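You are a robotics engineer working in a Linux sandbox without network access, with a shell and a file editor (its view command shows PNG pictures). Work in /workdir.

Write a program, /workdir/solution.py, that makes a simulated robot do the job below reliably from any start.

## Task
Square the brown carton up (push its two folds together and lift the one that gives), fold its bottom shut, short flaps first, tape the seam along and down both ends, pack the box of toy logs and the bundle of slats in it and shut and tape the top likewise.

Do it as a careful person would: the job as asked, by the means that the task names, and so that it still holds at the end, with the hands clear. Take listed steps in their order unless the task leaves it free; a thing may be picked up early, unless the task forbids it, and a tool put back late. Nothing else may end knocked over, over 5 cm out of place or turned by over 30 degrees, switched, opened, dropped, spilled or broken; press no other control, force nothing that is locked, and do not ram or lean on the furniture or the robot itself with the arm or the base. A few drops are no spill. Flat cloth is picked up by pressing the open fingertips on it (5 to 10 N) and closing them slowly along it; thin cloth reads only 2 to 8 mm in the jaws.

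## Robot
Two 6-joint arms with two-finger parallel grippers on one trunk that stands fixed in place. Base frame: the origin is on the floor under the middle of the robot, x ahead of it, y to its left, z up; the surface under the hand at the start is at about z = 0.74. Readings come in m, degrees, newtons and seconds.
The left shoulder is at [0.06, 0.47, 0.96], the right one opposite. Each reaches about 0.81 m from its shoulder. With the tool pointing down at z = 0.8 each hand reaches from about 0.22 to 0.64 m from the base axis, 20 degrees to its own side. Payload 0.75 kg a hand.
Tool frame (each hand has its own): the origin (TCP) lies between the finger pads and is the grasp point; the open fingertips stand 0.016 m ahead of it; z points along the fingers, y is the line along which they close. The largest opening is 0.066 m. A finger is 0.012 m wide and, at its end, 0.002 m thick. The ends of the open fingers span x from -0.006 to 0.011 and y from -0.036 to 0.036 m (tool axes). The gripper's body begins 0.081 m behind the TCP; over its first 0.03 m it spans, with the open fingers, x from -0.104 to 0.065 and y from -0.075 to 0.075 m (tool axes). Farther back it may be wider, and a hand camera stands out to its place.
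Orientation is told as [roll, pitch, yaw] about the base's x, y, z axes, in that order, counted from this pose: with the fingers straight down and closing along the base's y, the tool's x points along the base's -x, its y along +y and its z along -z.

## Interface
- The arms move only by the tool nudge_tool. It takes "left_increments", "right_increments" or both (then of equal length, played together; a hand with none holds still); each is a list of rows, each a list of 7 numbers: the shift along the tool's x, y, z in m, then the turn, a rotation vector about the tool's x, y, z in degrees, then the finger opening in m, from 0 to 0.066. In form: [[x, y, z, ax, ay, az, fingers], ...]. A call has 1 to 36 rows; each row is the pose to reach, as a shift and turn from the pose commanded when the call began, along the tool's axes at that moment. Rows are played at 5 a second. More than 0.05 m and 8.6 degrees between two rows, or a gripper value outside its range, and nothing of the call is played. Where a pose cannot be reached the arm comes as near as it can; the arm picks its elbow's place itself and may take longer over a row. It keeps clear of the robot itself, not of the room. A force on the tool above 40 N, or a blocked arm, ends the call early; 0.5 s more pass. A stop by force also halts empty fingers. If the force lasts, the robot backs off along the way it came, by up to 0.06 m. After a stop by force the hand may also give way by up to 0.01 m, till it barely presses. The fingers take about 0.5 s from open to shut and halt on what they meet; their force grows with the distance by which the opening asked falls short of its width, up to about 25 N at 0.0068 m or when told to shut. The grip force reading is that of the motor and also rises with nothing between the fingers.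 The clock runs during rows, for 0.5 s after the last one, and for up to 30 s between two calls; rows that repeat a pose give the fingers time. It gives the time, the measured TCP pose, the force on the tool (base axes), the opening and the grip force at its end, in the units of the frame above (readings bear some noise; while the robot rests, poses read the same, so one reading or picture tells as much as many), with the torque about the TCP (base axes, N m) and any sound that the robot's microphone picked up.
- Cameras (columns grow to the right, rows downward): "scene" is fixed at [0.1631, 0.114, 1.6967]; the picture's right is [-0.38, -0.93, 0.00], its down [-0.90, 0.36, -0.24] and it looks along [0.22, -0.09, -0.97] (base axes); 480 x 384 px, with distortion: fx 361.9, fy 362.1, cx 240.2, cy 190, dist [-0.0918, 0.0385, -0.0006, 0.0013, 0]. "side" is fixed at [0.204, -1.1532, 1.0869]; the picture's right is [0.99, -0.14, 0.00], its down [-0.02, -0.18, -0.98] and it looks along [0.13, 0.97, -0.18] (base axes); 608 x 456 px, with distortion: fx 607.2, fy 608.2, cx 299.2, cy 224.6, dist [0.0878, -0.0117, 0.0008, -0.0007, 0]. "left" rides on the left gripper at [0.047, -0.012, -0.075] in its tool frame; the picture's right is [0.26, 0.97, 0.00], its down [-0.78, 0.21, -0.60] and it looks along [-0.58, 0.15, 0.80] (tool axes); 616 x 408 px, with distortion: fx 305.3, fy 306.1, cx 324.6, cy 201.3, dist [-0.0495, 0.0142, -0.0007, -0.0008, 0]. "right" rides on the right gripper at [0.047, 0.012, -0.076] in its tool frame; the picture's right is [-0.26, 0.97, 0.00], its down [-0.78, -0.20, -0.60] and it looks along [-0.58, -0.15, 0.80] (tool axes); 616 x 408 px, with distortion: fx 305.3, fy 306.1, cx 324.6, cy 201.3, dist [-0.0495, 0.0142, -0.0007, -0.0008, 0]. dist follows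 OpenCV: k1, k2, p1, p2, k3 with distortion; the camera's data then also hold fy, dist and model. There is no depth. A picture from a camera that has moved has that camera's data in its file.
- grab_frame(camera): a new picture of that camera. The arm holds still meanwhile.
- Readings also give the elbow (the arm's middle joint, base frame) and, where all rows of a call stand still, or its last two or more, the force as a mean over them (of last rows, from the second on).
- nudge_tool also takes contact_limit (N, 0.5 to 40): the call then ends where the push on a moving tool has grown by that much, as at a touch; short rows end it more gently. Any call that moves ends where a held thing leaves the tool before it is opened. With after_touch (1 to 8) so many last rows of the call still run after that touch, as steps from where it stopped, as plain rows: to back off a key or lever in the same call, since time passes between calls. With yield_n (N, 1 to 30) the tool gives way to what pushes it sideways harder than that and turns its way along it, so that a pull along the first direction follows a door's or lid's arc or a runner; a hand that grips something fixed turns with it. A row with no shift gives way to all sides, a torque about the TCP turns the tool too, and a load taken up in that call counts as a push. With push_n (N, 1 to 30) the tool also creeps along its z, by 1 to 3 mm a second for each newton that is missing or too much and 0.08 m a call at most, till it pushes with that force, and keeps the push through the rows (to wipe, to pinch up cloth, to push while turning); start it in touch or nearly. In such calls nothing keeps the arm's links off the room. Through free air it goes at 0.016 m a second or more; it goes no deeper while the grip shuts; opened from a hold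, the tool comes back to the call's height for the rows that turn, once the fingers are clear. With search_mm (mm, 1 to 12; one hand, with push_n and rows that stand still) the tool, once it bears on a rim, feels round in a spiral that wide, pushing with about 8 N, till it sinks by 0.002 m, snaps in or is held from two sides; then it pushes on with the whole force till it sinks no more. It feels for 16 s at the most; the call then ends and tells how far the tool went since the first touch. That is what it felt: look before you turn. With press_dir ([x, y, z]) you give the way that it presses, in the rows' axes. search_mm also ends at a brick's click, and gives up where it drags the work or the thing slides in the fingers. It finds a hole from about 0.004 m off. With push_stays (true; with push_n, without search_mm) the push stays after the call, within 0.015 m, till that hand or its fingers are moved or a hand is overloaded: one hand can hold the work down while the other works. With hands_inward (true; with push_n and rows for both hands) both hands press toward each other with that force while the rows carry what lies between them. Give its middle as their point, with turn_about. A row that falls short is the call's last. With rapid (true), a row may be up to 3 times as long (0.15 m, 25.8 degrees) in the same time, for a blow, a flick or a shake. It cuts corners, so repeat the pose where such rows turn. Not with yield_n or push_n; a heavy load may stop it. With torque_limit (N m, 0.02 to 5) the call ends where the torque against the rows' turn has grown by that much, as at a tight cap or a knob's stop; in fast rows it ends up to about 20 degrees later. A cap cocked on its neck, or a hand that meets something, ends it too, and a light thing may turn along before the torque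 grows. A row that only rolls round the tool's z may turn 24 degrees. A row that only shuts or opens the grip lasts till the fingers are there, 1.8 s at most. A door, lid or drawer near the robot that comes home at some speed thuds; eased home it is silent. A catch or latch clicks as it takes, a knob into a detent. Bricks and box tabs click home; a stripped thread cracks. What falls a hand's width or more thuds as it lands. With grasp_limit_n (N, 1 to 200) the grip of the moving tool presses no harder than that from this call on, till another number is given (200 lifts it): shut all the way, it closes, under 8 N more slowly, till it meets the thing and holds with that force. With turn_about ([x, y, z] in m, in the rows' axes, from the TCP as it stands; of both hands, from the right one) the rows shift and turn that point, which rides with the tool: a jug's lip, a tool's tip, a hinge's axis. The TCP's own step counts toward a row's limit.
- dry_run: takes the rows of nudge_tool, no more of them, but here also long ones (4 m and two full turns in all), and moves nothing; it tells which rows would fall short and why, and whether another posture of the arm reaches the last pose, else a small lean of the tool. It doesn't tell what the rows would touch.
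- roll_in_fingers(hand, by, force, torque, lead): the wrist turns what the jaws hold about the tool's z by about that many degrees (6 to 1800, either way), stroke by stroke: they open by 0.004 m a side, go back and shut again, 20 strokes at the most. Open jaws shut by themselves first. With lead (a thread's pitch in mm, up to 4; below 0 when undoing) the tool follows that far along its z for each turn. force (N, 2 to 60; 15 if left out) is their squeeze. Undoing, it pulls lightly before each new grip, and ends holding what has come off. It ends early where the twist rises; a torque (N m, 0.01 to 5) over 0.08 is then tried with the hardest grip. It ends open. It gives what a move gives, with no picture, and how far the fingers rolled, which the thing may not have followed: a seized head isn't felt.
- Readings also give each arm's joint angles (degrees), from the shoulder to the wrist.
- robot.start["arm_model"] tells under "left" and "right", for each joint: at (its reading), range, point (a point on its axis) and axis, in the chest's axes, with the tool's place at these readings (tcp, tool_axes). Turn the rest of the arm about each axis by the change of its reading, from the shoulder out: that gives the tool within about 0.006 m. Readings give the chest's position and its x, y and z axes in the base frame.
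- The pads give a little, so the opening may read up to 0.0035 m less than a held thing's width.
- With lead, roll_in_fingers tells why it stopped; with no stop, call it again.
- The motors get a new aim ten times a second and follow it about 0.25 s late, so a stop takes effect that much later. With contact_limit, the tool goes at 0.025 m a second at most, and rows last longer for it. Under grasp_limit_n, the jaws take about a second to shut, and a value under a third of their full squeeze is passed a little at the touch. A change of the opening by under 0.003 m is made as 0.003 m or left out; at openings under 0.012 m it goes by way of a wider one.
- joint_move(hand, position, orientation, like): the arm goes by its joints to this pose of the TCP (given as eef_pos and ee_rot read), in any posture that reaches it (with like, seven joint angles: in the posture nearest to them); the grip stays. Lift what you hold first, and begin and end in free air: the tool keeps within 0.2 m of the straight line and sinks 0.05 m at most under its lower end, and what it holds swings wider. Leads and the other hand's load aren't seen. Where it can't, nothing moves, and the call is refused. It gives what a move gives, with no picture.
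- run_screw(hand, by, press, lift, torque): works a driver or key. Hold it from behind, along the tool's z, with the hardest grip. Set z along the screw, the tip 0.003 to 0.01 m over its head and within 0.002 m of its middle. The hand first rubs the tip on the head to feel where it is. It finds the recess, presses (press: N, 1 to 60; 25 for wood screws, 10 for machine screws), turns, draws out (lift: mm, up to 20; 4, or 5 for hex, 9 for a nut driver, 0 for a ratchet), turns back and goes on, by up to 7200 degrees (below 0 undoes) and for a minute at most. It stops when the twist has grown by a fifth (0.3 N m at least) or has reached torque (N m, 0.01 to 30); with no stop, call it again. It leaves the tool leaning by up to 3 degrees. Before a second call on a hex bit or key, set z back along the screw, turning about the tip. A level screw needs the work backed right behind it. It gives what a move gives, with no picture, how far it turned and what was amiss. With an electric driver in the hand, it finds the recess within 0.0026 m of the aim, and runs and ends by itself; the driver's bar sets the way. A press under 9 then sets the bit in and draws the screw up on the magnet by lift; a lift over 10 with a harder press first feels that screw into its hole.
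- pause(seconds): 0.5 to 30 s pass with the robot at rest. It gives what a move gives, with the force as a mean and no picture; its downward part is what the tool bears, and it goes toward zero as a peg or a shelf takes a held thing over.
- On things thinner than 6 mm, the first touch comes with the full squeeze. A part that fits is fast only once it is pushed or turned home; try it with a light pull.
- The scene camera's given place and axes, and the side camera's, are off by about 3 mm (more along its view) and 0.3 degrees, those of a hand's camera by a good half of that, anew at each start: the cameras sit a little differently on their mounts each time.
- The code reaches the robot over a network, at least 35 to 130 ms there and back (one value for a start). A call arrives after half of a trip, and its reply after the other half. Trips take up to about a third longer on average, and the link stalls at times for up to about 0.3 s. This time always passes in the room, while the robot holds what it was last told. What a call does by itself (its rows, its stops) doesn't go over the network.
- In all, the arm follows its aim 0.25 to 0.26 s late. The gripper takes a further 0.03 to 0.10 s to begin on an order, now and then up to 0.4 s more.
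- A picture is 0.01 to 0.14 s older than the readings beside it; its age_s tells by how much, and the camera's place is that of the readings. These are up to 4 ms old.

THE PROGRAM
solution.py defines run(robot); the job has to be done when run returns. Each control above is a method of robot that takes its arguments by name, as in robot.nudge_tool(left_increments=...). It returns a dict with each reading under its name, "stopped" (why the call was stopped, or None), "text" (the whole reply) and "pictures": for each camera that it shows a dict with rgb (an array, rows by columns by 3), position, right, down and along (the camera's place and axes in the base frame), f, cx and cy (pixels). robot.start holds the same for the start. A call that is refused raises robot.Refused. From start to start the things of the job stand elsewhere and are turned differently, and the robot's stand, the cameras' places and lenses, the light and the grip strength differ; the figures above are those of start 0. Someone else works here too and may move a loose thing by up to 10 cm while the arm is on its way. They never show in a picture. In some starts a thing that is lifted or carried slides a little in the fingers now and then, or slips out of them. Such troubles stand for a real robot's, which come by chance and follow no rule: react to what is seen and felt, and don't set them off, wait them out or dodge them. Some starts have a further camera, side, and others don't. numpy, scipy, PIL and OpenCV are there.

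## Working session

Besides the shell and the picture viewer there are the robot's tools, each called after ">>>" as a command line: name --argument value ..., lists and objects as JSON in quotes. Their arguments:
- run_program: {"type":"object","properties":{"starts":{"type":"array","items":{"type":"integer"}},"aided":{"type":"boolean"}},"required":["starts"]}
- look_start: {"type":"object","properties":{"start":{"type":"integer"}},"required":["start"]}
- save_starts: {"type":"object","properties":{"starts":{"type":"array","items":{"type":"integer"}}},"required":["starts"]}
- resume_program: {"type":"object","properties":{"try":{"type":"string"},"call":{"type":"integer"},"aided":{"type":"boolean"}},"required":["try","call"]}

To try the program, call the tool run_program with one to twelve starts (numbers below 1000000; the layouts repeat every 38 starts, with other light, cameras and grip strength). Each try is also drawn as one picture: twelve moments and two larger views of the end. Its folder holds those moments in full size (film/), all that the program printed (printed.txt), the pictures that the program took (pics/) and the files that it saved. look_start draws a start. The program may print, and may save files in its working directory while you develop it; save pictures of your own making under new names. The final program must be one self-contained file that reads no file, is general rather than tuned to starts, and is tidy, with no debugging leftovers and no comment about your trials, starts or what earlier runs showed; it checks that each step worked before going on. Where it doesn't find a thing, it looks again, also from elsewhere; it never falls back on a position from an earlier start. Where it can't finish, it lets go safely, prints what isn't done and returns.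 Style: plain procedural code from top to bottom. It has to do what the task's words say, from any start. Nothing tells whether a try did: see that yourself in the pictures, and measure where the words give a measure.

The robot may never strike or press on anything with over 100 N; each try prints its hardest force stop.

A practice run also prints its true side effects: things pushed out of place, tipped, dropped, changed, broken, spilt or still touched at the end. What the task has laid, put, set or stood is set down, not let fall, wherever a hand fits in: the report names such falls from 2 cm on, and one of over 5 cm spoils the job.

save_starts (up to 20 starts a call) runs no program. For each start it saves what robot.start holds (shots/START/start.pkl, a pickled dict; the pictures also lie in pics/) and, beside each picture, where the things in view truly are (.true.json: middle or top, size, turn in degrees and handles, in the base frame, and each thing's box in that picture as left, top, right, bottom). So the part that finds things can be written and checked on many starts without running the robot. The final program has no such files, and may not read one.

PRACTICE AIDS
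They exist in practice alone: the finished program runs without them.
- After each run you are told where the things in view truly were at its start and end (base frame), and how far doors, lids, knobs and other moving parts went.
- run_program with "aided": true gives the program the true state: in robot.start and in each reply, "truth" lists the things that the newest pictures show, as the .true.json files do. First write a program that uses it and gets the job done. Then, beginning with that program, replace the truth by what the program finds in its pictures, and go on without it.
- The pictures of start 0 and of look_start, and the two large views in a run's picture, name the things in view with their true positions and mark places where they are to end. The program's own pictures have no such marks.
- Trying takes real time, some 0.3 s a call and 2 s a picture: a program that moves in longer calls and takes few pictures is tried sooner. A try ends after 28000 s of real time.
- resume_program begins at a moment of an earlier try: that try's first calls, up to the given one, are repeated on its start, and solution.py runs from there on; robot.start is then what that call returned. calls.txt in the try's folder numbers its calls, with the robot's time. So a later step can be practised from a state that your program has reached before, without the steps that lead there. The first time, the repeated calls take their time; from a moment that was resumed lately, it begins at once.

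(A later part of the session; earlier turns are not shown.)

View /workdir/v/a.png

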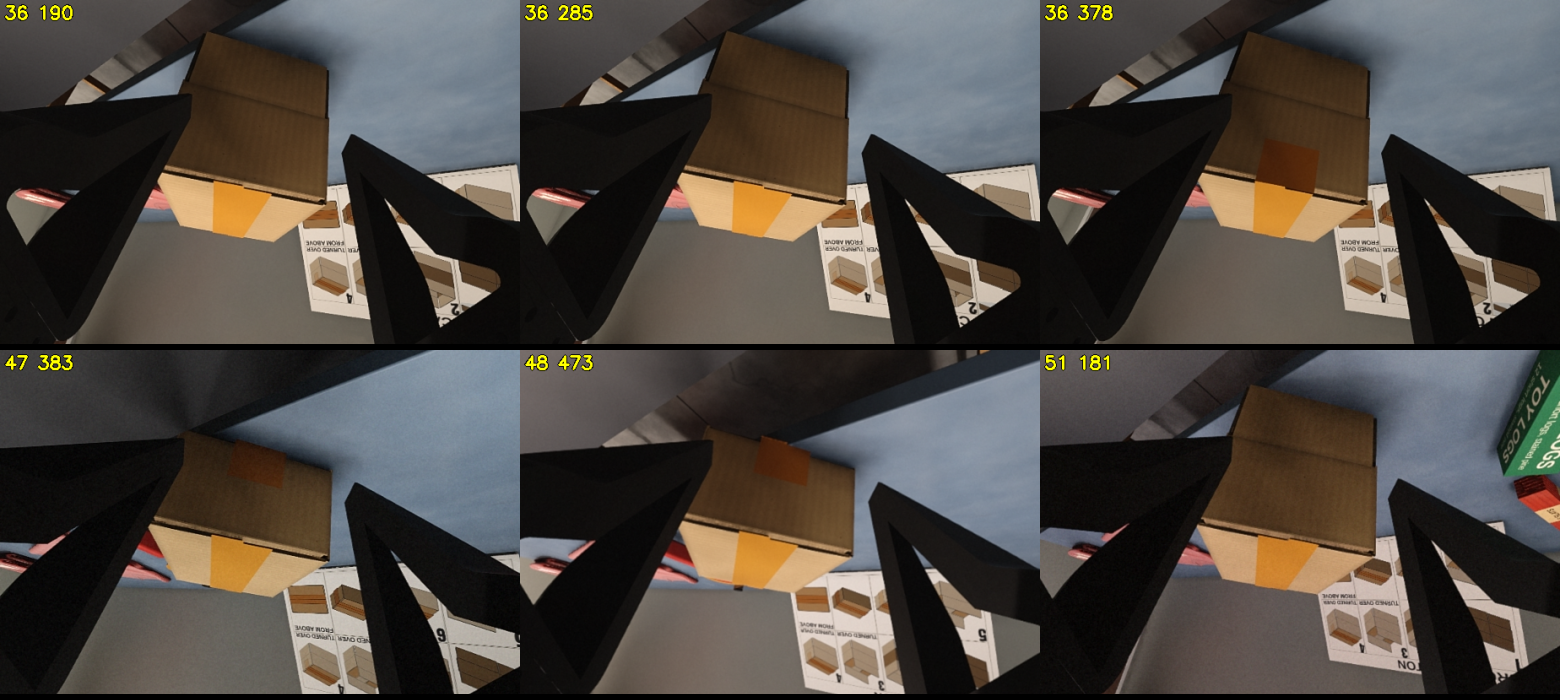

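```bash
cd /workdir; wc -l src/*.py; cat src/core.py
```

```text
   347 src/core.py
   296 src/core_h1.py
   335 src/core_k1.py
   342 src/core_m1.py
   344 src/core_n1.py
   347 src/core_o1.py
   252 src/core_old.py
   205 src/dev.py
   131 src/dev_h1.py
   142 src/dev_i1.py
   181 src/dev_l1.py
   198 src/dev_m1.py
   133 src/dev_old.py
   279 src/find.py
   157 src/find_i1.py
   247 src/find_k1.py
   254 src/find_l1.py
   270 src/find_m1.py
   278 src/find_o1.py
   691 src/job.py
   274 src/job_h1.py
   440 src/job_i1.py
   582 src/job_j1.py
   621 src/job_k1.py
   621 src/job_l1.py
   664 src/job_m1.py
   678 src/job_n1.py
   685 src/job_o1.py
   153 src/see.py
   153 src/see_m1.py
   164 src/see_old.py
 10464 total
from collections import namedtuple
from itertools import product

import cv2
import numpy as np
from scipy.optimize import minimize
from scipy.spatial.transform import Rotation as Rot

HANDS = ("left", "right")
CAMERAS = ("scene", *HANDS)
SIDE = {"left": -1, "right": 1}
X, Y, UP = np.eye(3)
TOOL_DOWN = np.diag([-1.0, 1.0, -1.0])
TOOL_IN_WRIST = np.array([[0.0, 0.0, 1.0], [0.0, 1.0, 0.0], [-1.0, 0.0, 0.0]])
UPPER_ARM, UPPER_BEND, FOREARM, HAND = 0.3059, 11.23, 0.3, 0.1997
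JOINT_LOW = np.array([-175, -104, 13, -173, -103, -173])
JOINT_HIGH = np.array([175, 69, 176, 173, 124, 173])
NEUTRAL = (10.0, -5.0, 95.0, 0.0, 80.0, 0.0)
OPEN = 0.066
FINGER_POINTS = np.array([(0.0025 + x * (0.0055 + 0.38 * up), y * (0.035 + 0.2 * up), 0.016 - up)
                          for up in np.linspace(0, 0.068, 12) for x in (-1, 1) for y in (-1, -0.7, 0.7, 1)])
BODY_POINTS = np.array([(x, y, z) for xs, ys, zs in (((0.064,), (-0.03, 0, 0.03), (-0.06,)),
                                                     ((-0.03, 0.03), (-0.075, -0.025, 0.025, 0.075), (-0.081, -0.14)),
                                                     ((-0.104, -0.07, 0.065), (-0.025, 0.025), (-0.078, -0.115)),
                                                     ((-0.035, 0.035), (-0.035, 0.035), (-0.2,)))
                        for x in xs for y in ys for z in zs])
HAND_POINTS = np.vstack([FINGER_POINTS, BODY_POINTS])
SLACK = np.array([0.17, 0.3, 0.48, 0.15, 0.27, 0.2])
SAG = np.array([[0, 0, 0], [1.055, 0.754, 0.181], [0, 0.401, 0.035], [0, 0, 0.545], [0, 0, 0.29], [0, 0, 0]])
LOAD_SAG = np.array([0, 1.15, 0.5, 3.5, 2.3, 3.0])
SOFTNESS = np.array([0.26, 0.3, 0.18, 0.7, 0.2, 3.0])
DECK = (np.array([0, 0, 0.655]), np.eye(3), np.array([0.384, 1.3, 0.4]))
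S = {}


class Unfinished(Exception):
    pass


def unit(v):
    return np.asarray(v, float) / np.linalg.norm(v)


def turn(axis, degrees):
    return cv2.Rodrigues(unit(axis) * np.radians(degrees))[0]


def level(heading):
    return np.array([np.cos(np.radians(heading)), np.sin(np.radians(heading)), 0.0])


def heading_of(v):
    return float(np.degrees(np.arctan2(v[1], v[0])))


def wrap(angle, period=360):
    return (angle + period / 2) % period - period / 2


def aim(heading, dip, roll=0.0):
    """Tool axes with the fingers pointing along heading, dip degrees below the horizon."""
    return turn(UP, heading) @ turn(Y, dip - 90) @ TOOL_DOWN @ turn(UP, roll)


def shoulder(h):
    return np.array([0.06, -0.47 * SIDE[h], 0.96])


def links(h, q):
    """The axes of the six joints, the directions of upper arm, forearm and hand, and the tool's axes."""
    s = SIDE[h]
    waist = turn(UP, s * q[0])
    fore = waist @ turn(Y, q[1] + q[2] - 90) @ turn(X, s * q[3])
    hand = fore @ turn(Y, q[4]) @ turn(X, s * q[5])
    joints = np.array([s * UP, waist[:, 1], waist[:, 1], s * fore[:, 0], fore[:, 1], s * hand[:, 0]])
    return joints, np.array([waist @ turn(Y, q[1] + UPPER_BEND) @ UP, fore[:, 0], hand[:, 0]]), hand @ TOOL_IN_WRIST


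def forward(h, q):
    _, limbs, axes = links(h, q)
    return shoulder(h) + np.array([UPPER_ARM, FOREARM, HAND]) @ limbs, axes


def sag(h, q):
    """By how many degrees each joint gives under the weight of the arm and of what the hand carries."""
    joints, limbs, axes = links(h, q)
    levers = SAG @ limbs
    if S["load"][h] is not None:
        from_wrist = HAND * limbs[2] + axes @ S["load"][h]
        from_elbow = from_wrist + FOREARM * limbs[1]
        from_shoulder = from_elbow + UPPER_ARM * limbs[0]
        levers += LOAD_SAG[:, None] * np.array([from_shoulder] * 2 + [from_elbow] + [from_wrist] * 3)
    return np.sum(joints * np.cross(UP, levers), axis=1)


def strain(h, q, push):
    """By how many degrees each joint has to be led on for the tool to push with the given force."""
    joints, limbs, _ = links(h, q)
    levers = np.cumsum((np.array([[UPPER_ARM], [FOREARM], [HAND]]) * limbs)[::-1], axis=0)[[2, 2, 1, 0, 0, 0]]
    return SOFTNESS * np.sum(joints * np.cross(levers, push), axis=1)


def inverse(h, p, axes, near):
    """Joint angles for a tool pose, nearest to the given ones; None if the arm is too short."""
    s = SIDE[h]
    w = p - HAND * axes[:, 2] - shoulder(h)
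    d = np.linalg.norm(w)
    if d >= UPPER_ARM + FOREARM:
        return None
    lift = np.degrees(np.arcsin(w[2] / d) + np.arccos((UPPER_ARM ** 2 + d * d - FOREARM ** 2) / (2 * UPPER_ARM * d)))
    bend = np.degrees(np.arccos((UPPER_ARM ** 2 + FOREARM ** 2 - d * d) / (2 * UPPER_ARM * FOREARM)))
    arm = [s * heading_of(w), 90 - lift - UPPER_BEND, 180 - bend + UPPER_BEND]
    m = (turn(UP, s * arm[0]) @ turn(Y, arm[1] + arm[2] - 90)).T @ axes @ TOOL_IN_WRIST.T
    a, b, c = np.degrees([np.arctan2(m[1, 0], -m[2, 0]), np.arccos(np.clip(m[0, 0], -1, 1)), np.arctan2(m[0, 1], m[0, 2])])
    ways = [np.array(arm + [s * a, b, s * c]), np.array(arm + [s * a + 180, -b, s * c + 180])]
    ways = sorted((near + wrap(q - near) for q in ways), key=lambda q: np.abs(q - near).sum())
    return ways[0] if within(h, ways[0]) or abs(near[4]) > 20 else wrap(ways[1])


def note(reply):
    """Keeps a reply's readings, with the tool poses corrected by the joints' offsets."""
    for h in HANDS:
        if h + "_eef_pos" in reply:
            axes = Rot.from_euler("xyz", reply[h + "_ee_rot"], degrees=True).as_matrix() @ TOOL_DOWN
            S["read"][h] = (np.array(reply[h + "_eef_pos"]), axes)
            S["joints"][h] = np.delete(reply[h + "_joint angles"], 2)
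            S["at"][h] = true_pose(h, S["read"][h], S["joints"][h], S["offset"][h])
            S["force"][h] = np.array(reply[h + "_ft_force"])
            S["width"][h] = reply[h + "_gripper_width"]
    S["heard"] += reply.get("heard", "")
    S["views"] = None
    return reply


def true_pose(h, read, joints, offset):
    (p0, r0), (p1, r1) = forward(h, joints), forward(h, joints + offset)
    return read[0] + p1 - p0, r1 @ r0.T @ read[1]


def begin(robot):
    S.update(robot=robot, read={}, at={}, joints={}, force={}, width={}, heard="", things=dict(deck=[DECK]), places={}, cast={},
             packed=[], way_back=None, mount={camera: np.zeros(6) for camera in CAMERAS},
             offset={h: np.zeros(6) for h in HANDS}, lead={h: np.zeros(6) for h in HANDS},
             grip={h: OPEN for h in HANDS}, push={h: np.zeros(3) for h in HANDS}, load={h: None for h in HANDS})
    note(robot.start)
    S["sent"] = dict(S["read"])
    S["goal"] = dict(S["joints"])
    S["cmd"] = dict(S["at"])


def set_offsets(h, offset):
    S["goal"][h] = S["goal"][h] + offset - S["offset"][h]
    S["offset"][h] = np.array(offset, float)
    S["cmd"][h] = forward(h, S["goal"][h])
    S["at"][h] = true_pose(h, S["read"][h], S["joints"][h], S["offset"][h])


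def between(a, b, t):
    swing = Rot.from_matrix(a[1].T @ b[1]).as_rotvec()
    return (a[0] + (b[0] - a[0]) * t, a[1] @ Rot.from_rotvec(swing * t).as_matrix(),
            *(u + (v - u) * t for u, v in zip(a[2:], b[2:])))


def gap(a, b):
    return np.linalg.norm(b[0] - a[0]), np.degrees(Rot.from_matrix(a[1].T @ b[1]).magnitude())


def within(h, q):
    return q is not None and np.all(JOINT_LOW < q - S["offset"][h]) and np.all(q - S["offset"][h] < JOINT_HIGH)


def plan_rows(h, poses):
    """Turns true poses into rows of (joints, lead against the joints' friction, pose to send, opening)."""
    q, lead, rows = S["goal"][h], S["lead"][h], []
    for p, axes, grip, push in poses:
        new = inverse(h, p, axes, q)
        if not within(h, new):
            raise Unfinished(f"the {h} hand can't reach {np.round(p, 3)}")
        give = sag(h, new)
        slack = SLACK + np.eye(6)[1] * 0.6 * abs(give[1])
        lead = np.clip(lead + 8 * (new - q), -slack, slack)
        q = new
        rows.append((q, lead, forward(h, q - S["offset"][h] - give + lead + strain(h, q, push)), grip, push))
    return rows


def play(rows):
    """Plays planned rows and keeps track of where the command lies afterwards."""
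    for k in range(0, len(next(iter(rows.values()))), 36):
        part = {h: r[k:k + 36] for h, r in rows.items()}
        args = {}
        for h, r in part.items():
            p0, r0 = S["sent"][h]
            args[h + "_increments"] = [
                [*map(float, r0.T @ (p - p0)), *map(float, Rot.from_matrix(r0.T @ axes).as_rotvec(degrees=True)),
                 float(np.clip(grip, 0, OPEN))] for _, _, (p, axes), grip, _ in r]
        reply = note(S["robot"].nudge_tool(**args))
        behind = max(gap(S["at"][h], forward(h, r[-1][0]))[0] for h, r in part.items())
        short = [h for h in part if any(key.startswith(h + " hand out of reach") for key in reply)]
        if reply["stopped"] or short and behind > 0.011:
            for h in HANDS if reply["stopped"] else part:
                rest_at(h, S["joints"][h] + S["offset"][h])
            raise Unfinished(reply["stopped"] or f"the {short[0]} arm falls short")
        for h, r in part.items():
            S["goal"][h], S["lead"][h], S["sent"][h], S["grip"][h], S["push"][h] = r[-1]
            S["cmd"][h] = forward(h, S["goal"][h])
            S["goal"][h] = inverse(h, *S["cmd"][h], S["joints"][h] + S["offset"][h])
        for h in short:
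            rest_at(h, S["joints"][h] + S["offset"][h])


def rest_at(h, q):
    """Notes that the command lies where it holds the arm at these true joint angles."""
    S["goal"][h], S["cmd"][h], S["sent"][h] = q, forward(h, q), forward(h, q - S["offset"][h] - sag(h, q))
    S["lead"][h], S["push"][h] = np.zeros(6), np.zeros(3)


def move(left=None, right=None, step=0.03, swing=7.0):
    """Takes one or both hands along straight lines through (position, axes[, opening[, push]]) poses."""
    paths = {h: [p] if isinstance(p, tuple) else list(p) for h, p in zip(HANDS, (left, right)) if p is not None}
    last = {h: (*S["cmd"][h], S["grip"][h], S["push"][h]) for h in paths}
    poses = {h: [] for h in paths}
    for k in range(max(map(len, paths.values()))):
        goal = {}
        for h, path in paths.items():
            w = path[min(k, len(path) - 1)]
            w = (*w, None, np.zeros(3)) if len(w) == 2 else (*w, np.zeros(3))[:4]
            goal[h] = tuple(old if new is None else np.asarray(new, float) for old, new in zip(last[h], w))
        n = max(int(max(np.divide(gap(last[h], goal[h]), (step, swing)).max(),
                        np.linalg.norm(goal[h][3] - last[h][3]) / 8) - 1e-6) + 1 for h in paths)
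        for h in paths:
            poses[h] += [between(last[h], goal[h], (i + 1) / n) for i in range(n)]
        last = goal
    rows = {h: plan_rows(h, poses[h]) for h in paths}
    for h in rows:
        sent = [S["sent"][h]] + [row[2] for row in rows[h]]
        if step > 0.002 and any(d > 0.048 or a > 8.4 for d, a in map(gap, sent, sent[1:])):
            return move(left, right, 0.7 * step, 0.7 * swing)
    play(rows)


def follow(h, q, poses):
    """The joint angles along a path begun in posture q, or None where a joint leaves its range or has to race."""
    way, last = [q], poses[0]
    for pose in poses[1:]:
        d, a = gap(last, pose)
        n = int(max(d / 0.02, a / 6)) + 1
        for i in range(n):
            way.append(inverse(h, *between(last[:2], pose[:2], (i + 1) / n), way[-1]))
            if not within(h, way[-1]) or np.abs(way[-1] - way[-2]).max() > 45:
                return None
        last = pose
    return np.array(way)


def posture(h, poses, spare=0.5):
    """The joint angles at the first pose from which the arm gets through the others best, or None."""
    q = inverse(h, *poses[0][:2], np.zeros(6))
    options = []
    for start in [] if q is None else (q, wrap(q * [1, 1, 1, 1, -1, 1] + [0, 0, 0, 180, 0, 180])):
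        way = follow(h, start, poses) if within(h, start) else None
        if way is not None:
            room = np.minimum(way - S["offset"][h] - JOINT_LOW, JOINT_HIGH - way + S["offset"][h])
            if room.min() > spare:
                cost = np.abs(start - S["goal"][h]).max() - 8 * min(room[:, 3:].min(), 25) + 60 * (start[4] < 0)
                options.append((cost, start))
    return min(options, key=lambda option: option[0])[1] if options else None


def reaches(h, poses, spare=0.5):
    return posture(h, poses, spare) is not None


def first_reachable(h, paths, spare):
    for path in paths:
        if reaches(h, path, spare):
            return path
    raise Unfinished(f"the {h} hand can't get to its work")


def glide(h, q):
    """Turns all joints evenly to these angles."""
    steps = int(np.abs(q - S["goal"][h]).max() / 6) + 2
    move(**{h: [forward(h, angles) for angles in np.linspace(S["goal"][h], q, steps)[1:]]}, step=0.04, swing=8)


def swing_to(h, q):
    """Takes an arm by its joints to these joint angles; tells whether the robot found a way."""
    p, axes = forward(h, q - S["offset"][h] - sag(h, q))
    try:
        reply = note(S["robot"].joint_move(
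            hand=h, position=p.tolist(), like=np.insert(q, 2, 0).tolist(),
            orientation=Rot.from_matrix(axes @ TOOL_DOWN).as_euler("xyz", degrees=True).tolist()))
    except S["robot"].Refused:
        return False
    if reply["stopped"]:
        for hand in HANDS:
            rest_at(hand, S["joints"][hand] + S["offset"][hand])
        raise Unfinished(reply["stopped"])
    rest_at(h, q)
    return True


def jump(h, *poses):
    """Takes a hand through free air to the first pose, in a posture that suits the ones to follow."""
    q = posture(h, poses)
    if q is None:
        raise Unfinished(f"the {h} hand can't reach {np.round(poses[0][0], 3)} and go on from there")
    way = follow(h, S["goal"][h], [S["cmd"][h], poses[0]])
    if way is not None and np.abs(way[-1] - q).max() < 1 and np.abs(np.diff(way, axis=0)).max() < 20:
        move(**{h: poses[0]}, step=0.04, swing=8)
    elif swing_to(h, q) or swing_to(h, np.array(NEUTRAL)) and swing_to(h, q):
        move(**{h: poses[0]})
    else:
        raise Unfinished(f"the {h} arm finds no way to {np.round(poses[0][0], 3)}")


def hand_points(poses):
    return np.concatenate([pose[0] + HAND_POINTS @ pose[1].T for pose in poses])


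def clearance(points, *without):
    """How near the points come to the things that have been seen."""
    return min((np.abs((points - centre) @ axes) - size / 2).max(axis=1).min()
               for name, boxes in S["things"].items() if name not in without for centre, axes, size in boxes)


def at(point, axes, part, *opening):
    """The tool pose that brings a part of the hand, given in the tool's axes, to a point."""
    return (point - axes @ part, axes, *opening)


def where(h, part):
    return S["at"][h][0] + S["at"][h][1] @ part


def shifted(pose, by):
    return (pose[0] + by, *pose[1:])


def pressing(pose, newtons):
    return (*pose[:3], -UP * newtons)


def both(path, **options):
    """Moves both hands along the path that a function gives for each."""
    move(**{h: path(h) for h in HANDS}, **options)
```

```bash
cd /workdir; sed -n 1,420p src/job.py
```

```text
TIP_FRONT, TIP_END, TIP_BACK = (np.array([x, 0, 0.016]) for x in (-0.003, 0.0045, 0.008))
ROLLER = np.array([0.2325, -0.0345, 0])
GUN_WIDTH = 0.022
GUN_MIDDLE = np.array([0.094, 0.018, 0])
GUN_GRIP = (np.array([0.036, 0, -0.011]), aim(0, 55, 180))
GUN_HANGING = (GUN_GRIP[0], turn(Y, -13.5) @ GUN_GRIP[1])
GUN_UPRIGHT = np.array([[0, 0, 1.0], [0, 1, 0], [-1, 0, 0]])
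GUN_ALOFT = (0, -8, 85, 0, 70)
QUARTER_TURN = ((42, 30, 0, 45), (132, -40, 0, 45))
FOLD_DEPTH = {INVERTED: 12, UPRIGHT: 4}
FOOT_SLIDE = ([20, 75], [0, 45])
TAPING_PLACES = ((np.array([0.362, -0.15, TABLE]), 135), (np.array([0.395, -0.158, TABLE]), 131))
PACKING_PLACES = ((np.array([0.367, -0.09, TABLE]), 116), (np.array([0.4, -0.08, TABLE]), 114))


def spot(box, along, across=0, height=0):
    """A point given in mm to the left of, behind and above the reference point of a carton (point, heading)."""
    return box[0] + (level(box[1]) * along + level(box[1] - 90) * across + UP * height) / 1000


def inward(h, box):
    return box[1] + 90 - 90 * SIDE[h]


def from_end(h, box, along, across, height, opening=66, dip=45, part=TIP_BACK):
    """A hand that comes from its own end of the carton, its fingertips that many mm from the middle."""
    return at(spot(box, -SIDE[h] * along, across, height), aim(inward(h, box), dip), part, opening / 1000)


def raised(box, z):
    return np.array([box[0][0], box[0][1], z]), box[1]


def partway(a, b, t):
    return a[0] + (b[0] - a[0]) * t, a[1] + (b[1] - a[1]) * t


def apart(a, b, distance, angle):
    return np.linalg.norm((a[0] - b[0])[:2]) > distance or abs(wrap(a[1] - b[1], 180)) > angle


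def get_ready(path):
    """Takes both hands to the start of their paths and makes sure that the carton is still where it was."""
    for h in HANDS:
        jump(h, *path(h))
    box = S["carton"]
    *point, heading = locate([look(camera) for camera in CAMERAS], box.parts, box[1] + np.arange(-30, 31, 10), box)
    S["alarms"] += 1
    if apart((np.array([*point, TABLE]), heading), box, 0.015 * S["alarms"], 7 * S["alarms"]):
        raise Unfinished("the carton has been moved")
    S["alarms"] = 0


def folding_pose(h, flat, wall, squeeze=0, press=0, gap=0):
    """Where a hand has its fold when the short walls have risen to the given angle.

    The left hand backs its fold near the table. The right fingertips sit in the notch of theirs and press along the
    wall, which keeps the carton's foot from sliding."""
    cos, sin, _ = level(wall)
    slide = np.interp(wall, *FOOT_SLIDE)
    if h == "left":
        dip = np.interp(wall, [10, 60, 90], [72, 66, 52])
        along, height = 103 + 4 * sin - slide, np.interp(wall, [10, 60, 90], [4, 6, 36])
    else:
        dip = np.interp(wall, [2, 20, 90, 138], [78, 70, 70, 80])
        along, height = 103 + 140 * cos + 3 * sin + slide, 140 * sin + np.interp(wall, [12, 45], [4, 2])
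    inwards = SIDE[h] * level(flat[1])
    return (*from_end(h, flat, along + gap, 0, height, 55, dip, TIP_FRONT),
            squeeze * inwards + (h == "right") * press * (cos * inwards - sin * UP))


def squaring_path(h, flat, start=2):
    walls = [wall for wall in (20, 60, 90, 138)[:4 - (h == "left")] if wall > start]
    path = [folding_pose(h, flat, start, gap=13), *(folding_pose(h, flat, wall) for wall in walls)]
    return [shifted(path[0], UP * 0.1), *path]


def can_square(flat, spare):
    """Whether both arms get through squaring up and standing up a carton that lies there."""
    if min(clearance(hand_points(squaring_path(h, flat))) for h in HANDS) < 0.002 * spare:
        return False
    standing = standing_paths((spot(flat, -52), flat[1] + 2))
    return all(reaches(h, path, 1 + spare) for h in HANDS for path in (squaring_path(h, flat), standing[h]))


def better_place(flat):
    """The nearest free place where the flat carton can be worked on, with room to spare if there is any."""
    middle, shifts = spot(flat, -70), np.arange(-0.12, 0.121, 0.015)
    places = [(middle + [dx, dy, 0] + 0.07 * level(heading), heading) for dx in shifts for dy in shifts for heading in (flat[1], 78, 92, 104)]
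    places.sort(key=lambda place: np.linalg.norm(spot(place, -70) - middle) + 0.001 * abs(place[1] - flat[1]))
    outline = block(range(-245, 106, 25), range(-115, 116, 23), [5])
    for spare in (5 + S["misses"], 3, 1.5, 0):
        for goal in places:
            if goal[0][0] > S["work"][0][0] and clearance(goal[0] + outline @ turn(UP, goal[1]).T) > 0 and can_square(goal, spare):
                return goal
    raise Unfinished("there is no room to square the carton up")


def dragging_path(h, flat, goal, heading, dip):
    rows = ((0, 120, 0), (0, 30, 0), *((t, 12, 6) for t in (0, 0.25, 0.5, 0.75, 1)), (1, 120, 0))
    return [pressing(at(spot(partway(flat, goal, t), -70 - SIDE[h] * 100, 0, height), aim(SIDE[h] * heading, dip), TIP_END, 0.0), newtons)
            for t, height, newtons in rows]


def drag_flat(flat, goal):
    """Draws the flat carton over the table with a fingertip of each hand."""
    paths = {h: first_reachable(h, (dragging_path(h, flat, goal, *slant) for slant in ((68, 66), (58, 52), (45, 78))), 2) for h in HANDS}
    get_ready(paths.get)
    both(lambda h: paths[h][1], step=0.02)
    both(lambda h: paths[h][2:-1], step=0.007)
    both(lambda h: paths[h][-1], step=0.02)


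def feel_table(flat):
    """How much higher than assumed each hand finds the table, beside its fold."""
    found = {}
    for height in np.arange(0.007, -0.01, -0.002):
        before = {h: where(h, TIP_BACK)[2] - TABLE for h in HANDS if h not in found}
        poses = {h: folding_pose(h, flat, 2, gap=13) for h in before}
        move(**{h: shifted(pose, UP * (TABLE + height - (pose[0] + pose[1] @ TIP_BACK)[2])) for h, pose in poses.items()})
        now = {h: where(h, TIP_BACK)[2] - TABLE for h in before}
        found.update({h: z for h, z in now.items() if z > max(height + 0.0022, before[h] - 0.0009)})
        if len(found) == 2:
            break
    if len(found) < 2 or max(found.values()) > 0.006:
        raise Unfinished("the fingertips don't find the table beside the folds")
    return found


def open_tube(tube):
    """Pushes the two folds together, lifts the right one and bends the creases over until they stay square."""
    def fold(*states):
        both(lambda h: [shifted(folding_pose(h, flat, *state), UP * rise[h]) for state in states], step=0.005)
        return np.linalg.norm(where("left", TIP_FRONT) - where("right", TIP_FRONT))
    start = 2 if tube.wall < 12 else tube.wall
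    flat, rise = (spot(tube, np.interp(start, *FOOT_SLIDE)), tube[1]), dict(left=0, right=0)
    get_ready(lambda h: squaring_path(h, flat, start))
    both(lambda h: shifted(folding_pose(h, flat, start, gap=13), UP * (0.012 - 0.005 * (h == "right"))), step=0.02)
    if start < 12:
        # Only a push level with the creases opens them; each new attempt pushes at a slightly different height.
        S["misses"] += 1
        rise = feel_table(flat)
        rise["right"] += (0.001, -0.0015, -0.003, 0, -0.0045)[S["misses"] % 5]
        fold((2, 0, 0, 13), (2, 0, 0, 6))
        span = fold((2, 0, 0, -3), (2, 12))
        if span < 0.3415:
            raise Unfinished("a fingertip has ridden over its fold")
        for squeeze in (14, 18):
            given = span - fold((20, squeeze))
            if given > 0.015:
                raise Unfinished("a fingertip has slid off its fold")
            if given > 0.0028:
                break
        else:
            fold((2, 10), (2, 0, 0, 13))
            raise Unfinished("the folds of the carton don't give")
    else:
        fold((start, 0, 0, 13), (start,), (start, 12 if start < 20 else 4))
    fold(*(state for state in ((20, 15), (30, 10), (45, 5, 4), (60, 3, 8), (75, 2, 12), (90, 2, 12)) if state[0] > start))
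    move(left=from_end("left", flat, 145, 0, 170, 66, 45), step=0.02)
    move(right=[folding_pose("right", flat, wall, 0, 12) for wall in (100, 110, 120, 130, 138)], step=0.005)
    move(right=[shifted(folding_pose("right", flat, wall, gap=gap), UP * 0.004)
                for wall, gap in ((138, 0), (125, 4), (110, 8), (90, 12), (75, 15))], step=0.008)
    move(right=shifted(folding_pose("right", flat, 75, gap=30), UP * 0.06), step=0.02)


def clamp_pose(h, box, hold, gap, newtons):
    """The shut left hand is a pivot on its end wall; the open right hand is spun about the carton's long axis."""
    spin, dip, skew, roll = hold
    push = SIDE[h] * newtons * level(box[1])
    if h == "left":
        axes = aim(min(box[1] - 180, -80), np.interp(box[0][2] - TABLE, [0.06, 0.11], [38, 30]), roll)
        return (*at(spot(box, 112 + gap), axes, TIP_END, 0.0), push)
    axes = turn(level(box[1]), spin) @ aim(box[1] - skew, dip)
    return (*at(spot(box, -109 - gap - 5.5 * abs(np.sin(np.radians(dip)))), axes, TIP_END, OPEN), push)


def carrying_paths(start, goal, clamps, lift, swerve=0, squeeze=13):
    """For each hand: down beside the carton, onto its end wall, up, round and down to the goal, and away."""
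    def pose(h, t, gap, newtons=0, height=None):
        point, heading = partway(start, goal, t)
        box = raised((point, heading + swerve * np.sin(np.pi * t)), height or point[2])
        return clamp_pose(h, box, np.dot([1 - t, t], clamps), gap, newtons)
    return {h: [shifted(pose(h, 0, 25), UP * 0.14), pose(h, 0, 25), pose(h, 0, 1), pose(h, 0, -2, squeeze),
                *(pose(h, t, -2, squeeze, lift) for t in np.linspace(0, 1, 13)),
                pose(h, 1, -2, squeeze), pose(h, 1, 1), pose(h, 1, 25), shifted(pose(h, 1, 25), UP * (TABLE + 0.255 - goal[0][2]))]
            for h in HANDS}


def carry(paths):
    """Clamps the carton between its end walls, takes it along the paths and sets it down."""
    get_ready(paths.get)
    both(lambda h: paths[h][1], step=0.02)
    both(lambda h: paths[h][2:4], step=0.005)
    both(lambda h: paths[h][4:-4], step=0.012, swing=5)
    both(lambda h: paths[h][-4:-1], step=0.006)
    both(lambda h: paths[h][-1], step=0.025)


def standing_paths(tube):
    point, heading = S["work"]
    goal = (spot((point + X * 0.012, heading), 0, 15, 114), heading - 3)
    return carrying_paths(raised(tube, TABLE + 0.089), goal, QUARTER_TURN, TABLE + 0.18, -5)


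def square_up():
    """Opens the flat carton into a square tube and stands that on end, bottom up."""
    if find_carton(survey(), INVERTED):
        return True
    tube = seek_carton()
    for name in PARTS:
        note_thing(name, seek(name, find_thing, name))
    if tube.wall > 70:
        return carry(standing_paths((spot(tube, -75 / np.tan(np.radians(tube.wall))), tube[1])))
    goal = tube if tube.wall > 12 or can_square(tube, 2 + S["misses"]) else better_place(tube)
    if apart(goal, tube, 0.01, 3):
        drag_flat(tube, goal)
    else:
        open_tube(tube)


def turn_over():
    """Turns the carton onto its taped bottom."""
    box = seek_carton(INVERTED)
    goal, lying = raised(S["packing"], TABLE + 0.054), find_lying(survey(), box)
    if lying:
        S["carton"] = lying
        return carry(carrying_paths((spot(lying, 0, -30, 74), lying[1]), goal, QUARTER_TURN[::-1], TABLE + 0.18))
    if taped_share(survey(), raised(box, TABLE + INVERTED / 1000)) < 0.5:
        return bool(seek_carton(UPRIGHT))
    skew = np.clip(0.7 * (box.wall - 90), -10, 3)
    paths = carrying_paths(raised(box, TABLE + 0.111), goal, ((181, -40, skew, -45), (1, 40, skew, 60)), TABLE + 0.195, -6)
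    if apart(box, S["work"], 0.04, 15) or not all(reaches(h, paths[h]) for h in HANDS):
        return slide(box, partway(S["work"], S["packing"], 0.2), INVERTED)
    carry(paths)


def slide(box, goal, top):
    """Pushes the standing carton over the table between both hands, which also sets its walls square."""
    height, shear = TABLE + (0.112 if top == INVERTED else 0.06), 90 - box.wall
    for dip, skew in ((42, 0), (52, 0), (52, -15), (52, 15), (62, -25), (62, 25)):
        clamps = (0, dip, shear + skew, 45), (0, 42, -0.3 * shear, 45)
        paths = carrying_paths(raised(box, height), raised(goal, height), clamps, height, squeeze=6 + 0.25 * abs(shear))
        if all(reaches(h, paths[h]) for h in HANDS):
            return carry(paths)
    raise Unfinished("the hands can't reach the ends of the carton")


def astride(h, lid, finger, along, across, height, roll, opening, newtons=0, dip=45):
    """A hand astride the long flap on its left, placed by its inner (-1) or outer (1) fingertip."""
    part = np.array([0.008 if finger < 0 else 0.002, finger * opening / 2000, 0.016])
    point = spot(lid, -SIDE[h] * along, -SIDE[h] * across, height)
    return pressing(at(point, aim(inward(h, lid), dip, roll), part, opening / 1000), newtons)


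def folding_path(h, lid):
    return [from_end(h, lid, 140, 0, 105, 56, 56), from_end(h, lid, 135, 0, 50, 56), astride(h, lid, -1, 135, 34, 50, 0, 66),
            astride(h, lid, -1, 89, 32, -10, 90, 66), astride(h, lid, 1, 62, 34, 2, 90, 66, 14, 74),
            astride(h, lid, 1, 160, 32, 100, 90, 66, 0, 60)]


def fold_short_flaps(lid, depth):
    """Pushes each short flap in with two fingertips, which also keeps the carton square."""
    def path(*rows):
        return lambda h: [pressing(from_end(h, lid, along, 0, z, 56), newtons) for along, z, newtons in rows]
    get_ready(lambda h: folding_path(h, lid))
    both(path((135, 50, 0)), step=0.02)
    both(path((107, 50, 0), (87, 42, 0), (77, 24, 1), (77, 5, 4), (82, -depth, 7)), step=0.006)
    both(path((82, 10, 0), (100, 35, 0), (135, 50, 0)), step=0.012)


def fold_long_flaps(lid, depth):
    """One finger of each hand keeps a short flap down while the other rolls a long flap over it."""
    def path(finger, *rows):
        return lambda h: [astride(h, lid, finger, *row) for row in rows]
    both(path(-1, (135, 34, 50, 0, 66), (100, 34, 40, 0, 66), (86, 32, 24, 15, 66)), step=0.015)
    both(path(-1, (86, 32, 7, 25, 66, 2), (89, 32, 2 - depth, 30, 66, 10), (89, 32, 2 - depth, 40, 66, 20)), step=0.006)
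    both(path(-1, (89, 32, 4 - depth, 55, 66, 22), (89, 32, 5 - depth, 65, 66, 22), (89, 32, 6 - depth, 75, 62, 22),
              (89, 32, 6 - depth, 90, 52, 22)), step=0.003, swing=3)
    for h in HANDS[::-1]:
        move(**{h: path(-1, (89, 32, -6, 90, 52, 4), (91, 32, -1, 90, 52, 2))(h)
                + path(1, (54, 33, 29, 90, 54, 4, 56), (57, 34, 28, 90, 60, 6, 65), (62, 35, 24, 90, 66, 6, 72))(h)}, step=0.003, swing=3)
        if gap(S["cmd"][h], S["at"][h])[0] > 0.018:
            raise Unfinished("a finger has caught on a short flap")
        move(**{h: astride(h, lid, 1, 62, 34, 2, 90, 66, 14, 74)}, step=0.005)
    move(left=[astride("left", lid, 1, 62, 36, 45, 90, 66, 0, 74), astride("left", lid, 1, 70, 36, 75, 90, 66, 0, 65),
               from_end("left", lid, 70, 12, 75, dip=50), from_end("left", lid, 60, 12, 50, dip=50)], step=0.015)
    move(left=[from_end("left", lid, 58, 10, 25, dip=50), pressing(from_end("left", lid, 58, 3, 2, dip=50), 14)], step=0.006)
    move(right=[astride("right", lid, 1, 62, 34, 30, 90, 66, 0, 74), astride("right", lid, 1, 160, 32, 100, 90, 66, 0, 60)], step=0.015)


def hold_flaps(lid):
    """Presses long flaps that have sprung up down again, with a finger of the left hand on each."""
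    path = [from_end("left", lid, along, 0, z, dip=50) for along, z in ((90, 130), (60, 60), (58, 25), (58, 2))]
    get_ready({"left": path, "right": [LOOKOUTS[0]["right"]]}.get)
    move(left=path[1], step=0.015)
    move(left=[path[2], pressing(path[3], 14)], step=0.006)


def gun_pose(lid, along, height, lean, steer=0, yaw=0, across=0):
    """The tool pose for the gun's roller at that place over the seam, its handle leaning ahead by lean degrees."""
    grip, axes = S["gun"]
    gun = turn(UP, lid[1] + 90 + yaw) @ turn(Y, -steer) @ turn(X, lean) @ GUN_UPRIGHT
    return spot(lid, along, across, height) + gun @ (grip - ROLLER), gun @ axes


def handle_pose(gun, grip):
    return gun[0] + turn(UP, gun[1]) @ grip[0], turn(UP, gun[1]) @ grip[1]


def gun_path(gun, grip, tilts=(0,)):
    """Down to the gun's handle; the hand comes in turned, since its wrist must not straighten on the way."""
    options = []
    for twist, tilt, lead in product(range(-12, 13, 4), tilts, (-20, 20)):
        hold, above = (handle_pose((gun[0], gun[1] + twist + by), (grip[0], turn(Y, tilt) @ grip[1])) for by in (0, lead))
        path = [shifted(above, UP * 0.18), shifted(hold, UP * 0.04), hold]
        q = posture("right", path, 4)
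        if q is not None and clearance(hand_points(path), GUN) > 0:
            bend = (follow("right", q, path)[:, 4] - S["offset"]["right"][4]) * np.sign(q[4])
            options.append(((abs(twist) + abs(tilt)) / 3 - min(bend.min(), 10), path))
    if not options:
        raise Unfinished("the right hand can't reach the tape gun's place")
    return min(options, key=lambda option: option[0])[1]


def roll_aloft(*poses):
    """Gets to the first pose by way of a posture in which the wrist is free to roll with the gun in hand."""
    q = posture("right", poses)
    if q is None:
        raise Unfinished("the right hand can't take the tape gun along its way")
    if np.abs(q - S["goal"]["right"])[3:].max() > 90:
        glide("right", np.array([*GUN_ALOFT, S["goal"]["right"][5]]))
        glide("right", np.array([*GUN_ALOFT, q[5]]))
    jump("right", *poses)


def holds(h, width):
    return abs(S["width"][h] - width) < 0.005


def take_gun():
    """Picks the tape gun up by its handle; after a miss or a slip it looks again."""
    gun = S["places"][GUN]
    for _ in range(5):
        path = gun_path(gun, GUN_GRIP, (0, -7))
        move(right=(None, None, OPEN))
        roll_aloft(*path)
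        gun, expected = find_thing([look("right"), look("scene")], GUN), gun
        if gun is None:
            break
        if apart(gun, expected, 0.02, 10):
            continue
        S["gun_home"], path = S["gun_home"] or gun, gun_path(gun, GUN_GRIP, (0, -7))
        roll_aloft(*path)
        try:
            move(right=path[1:], step=0.014)
            move(right=[(*path[2], 0.0)] * 4)
            if holds("right", GUN_WIDTH):
                S["gun"], S["load"]["right"] = GUN_HANGING, GUN_GRIP[1].T @ (GUN_MIDDLE - GUN_GRIP[0])
                move(right=[path[1], path[0], shifted(path[0], UP * 0.1)], step=0.014)
        except Unfinished as trouble:
            print(f"Trouble with the tape gun: {trouble}")
        if holds("right", GUN_WIDTH):
            return
        S["load"]["right"] = None
        move(right=[(None, None, OPEN)] * 3 + [shifted(S["cmd"]["right"], UP * 0.04), path[0]], step=0.014)
        swing_to("right", S["goal"]["right"])
    raise Unfinished("the tape gun can't be picked up")


def note_grip():
    """Sees from outside how the gun sits in the fingers; tells whether it sits well enough to tape with."""
    def grip(along, aside, deep, pivot, pry):
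        return GUN_HANGING[0] + [along, aside, deep], turn(Y, pivot) @ turn(UP, -pry) @ GUN_HANGING[1]

    def build(*values):
        point, axes = grip(*values)
        axes = S["at"]["right"][1] @ axes.T
        return placed([*GUN_PARTS, ("card", drum(*ROLLER[:2] * 1000, 13, (-24, 24)))], S["at"]["right"][0] - axes @ point, axes)
    if not holds("right", GUN_WIDTH):
        raise Unfinished("the tape gun is no longer held")
    slip = fit([look("scene"), look("left")], build, [(0, 0, 0, pivot, 0) for pivot in (0, -8, 8)],
               [0.005, 0.002, 0.003, 3, 2], [0.008, 0.002, 0.003, 5, 1])
    S["gun"] = grip(*slip)
    return np.all(np.abs(slip) < [0.018, 0.01, 0.013, 10, 10])


def lay_gun_down():
    """Puts the gun back where it lay; held level, it hangs with its handle against the palm."""
    path = gun_path(S["gun_home"], (S["gun"][0], GUN_HANGING[1]))
    roll_aloft(shifted(path[0], UP * 0.1), *path)
    move(right=path[:2], step=0.016)
    move(right=shifted(path[2], UP * 0.002), step=0.005)
    S["load"]["right"], S["gun"] = None, GUN_HANGING
    move(right=[(*path[2], OPEN)] * 3 + path[1::-1], step=0.016)
    roll_aloft(LOOKOUTS[0]["right"])


def side_hold(lid, height):
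    return at(spot(lid, 35, 56, height), aim(lid[1] + 132, 50), TIP_BACK, 0.0)


def at_end(lid, end, along, height):
    """The row for the roller at the right (-1) or left (1) end wall, the gun as level as the table or the robot's deck allows."""
    z = lid[0][2] + height / 1000 - TABLE
    if end < 0:
        return -along, height, -np.interp(z, [0.054, 0.085], [56, 64]), 0, 0
    return along, height, np.interp(z, [0.054, 0.09], [71, 79]), 14, 10


def taping_path(lid):
    rows = [(-175, 60, -25), at_end(lid, -1, 145, -38), at_end(lid, -1, 104, -5), (-100, 22, -10), (100, 0, -10),
            at_end(lid, 1, 130, -8), at_end(lid, 1, 104, -38)]
    return [gun_pose(lid, *row) for row in rows]


def can_tape(lid, spare):
    """Whether the right arm gets along the seam without stretching so far that it gives way."""
```

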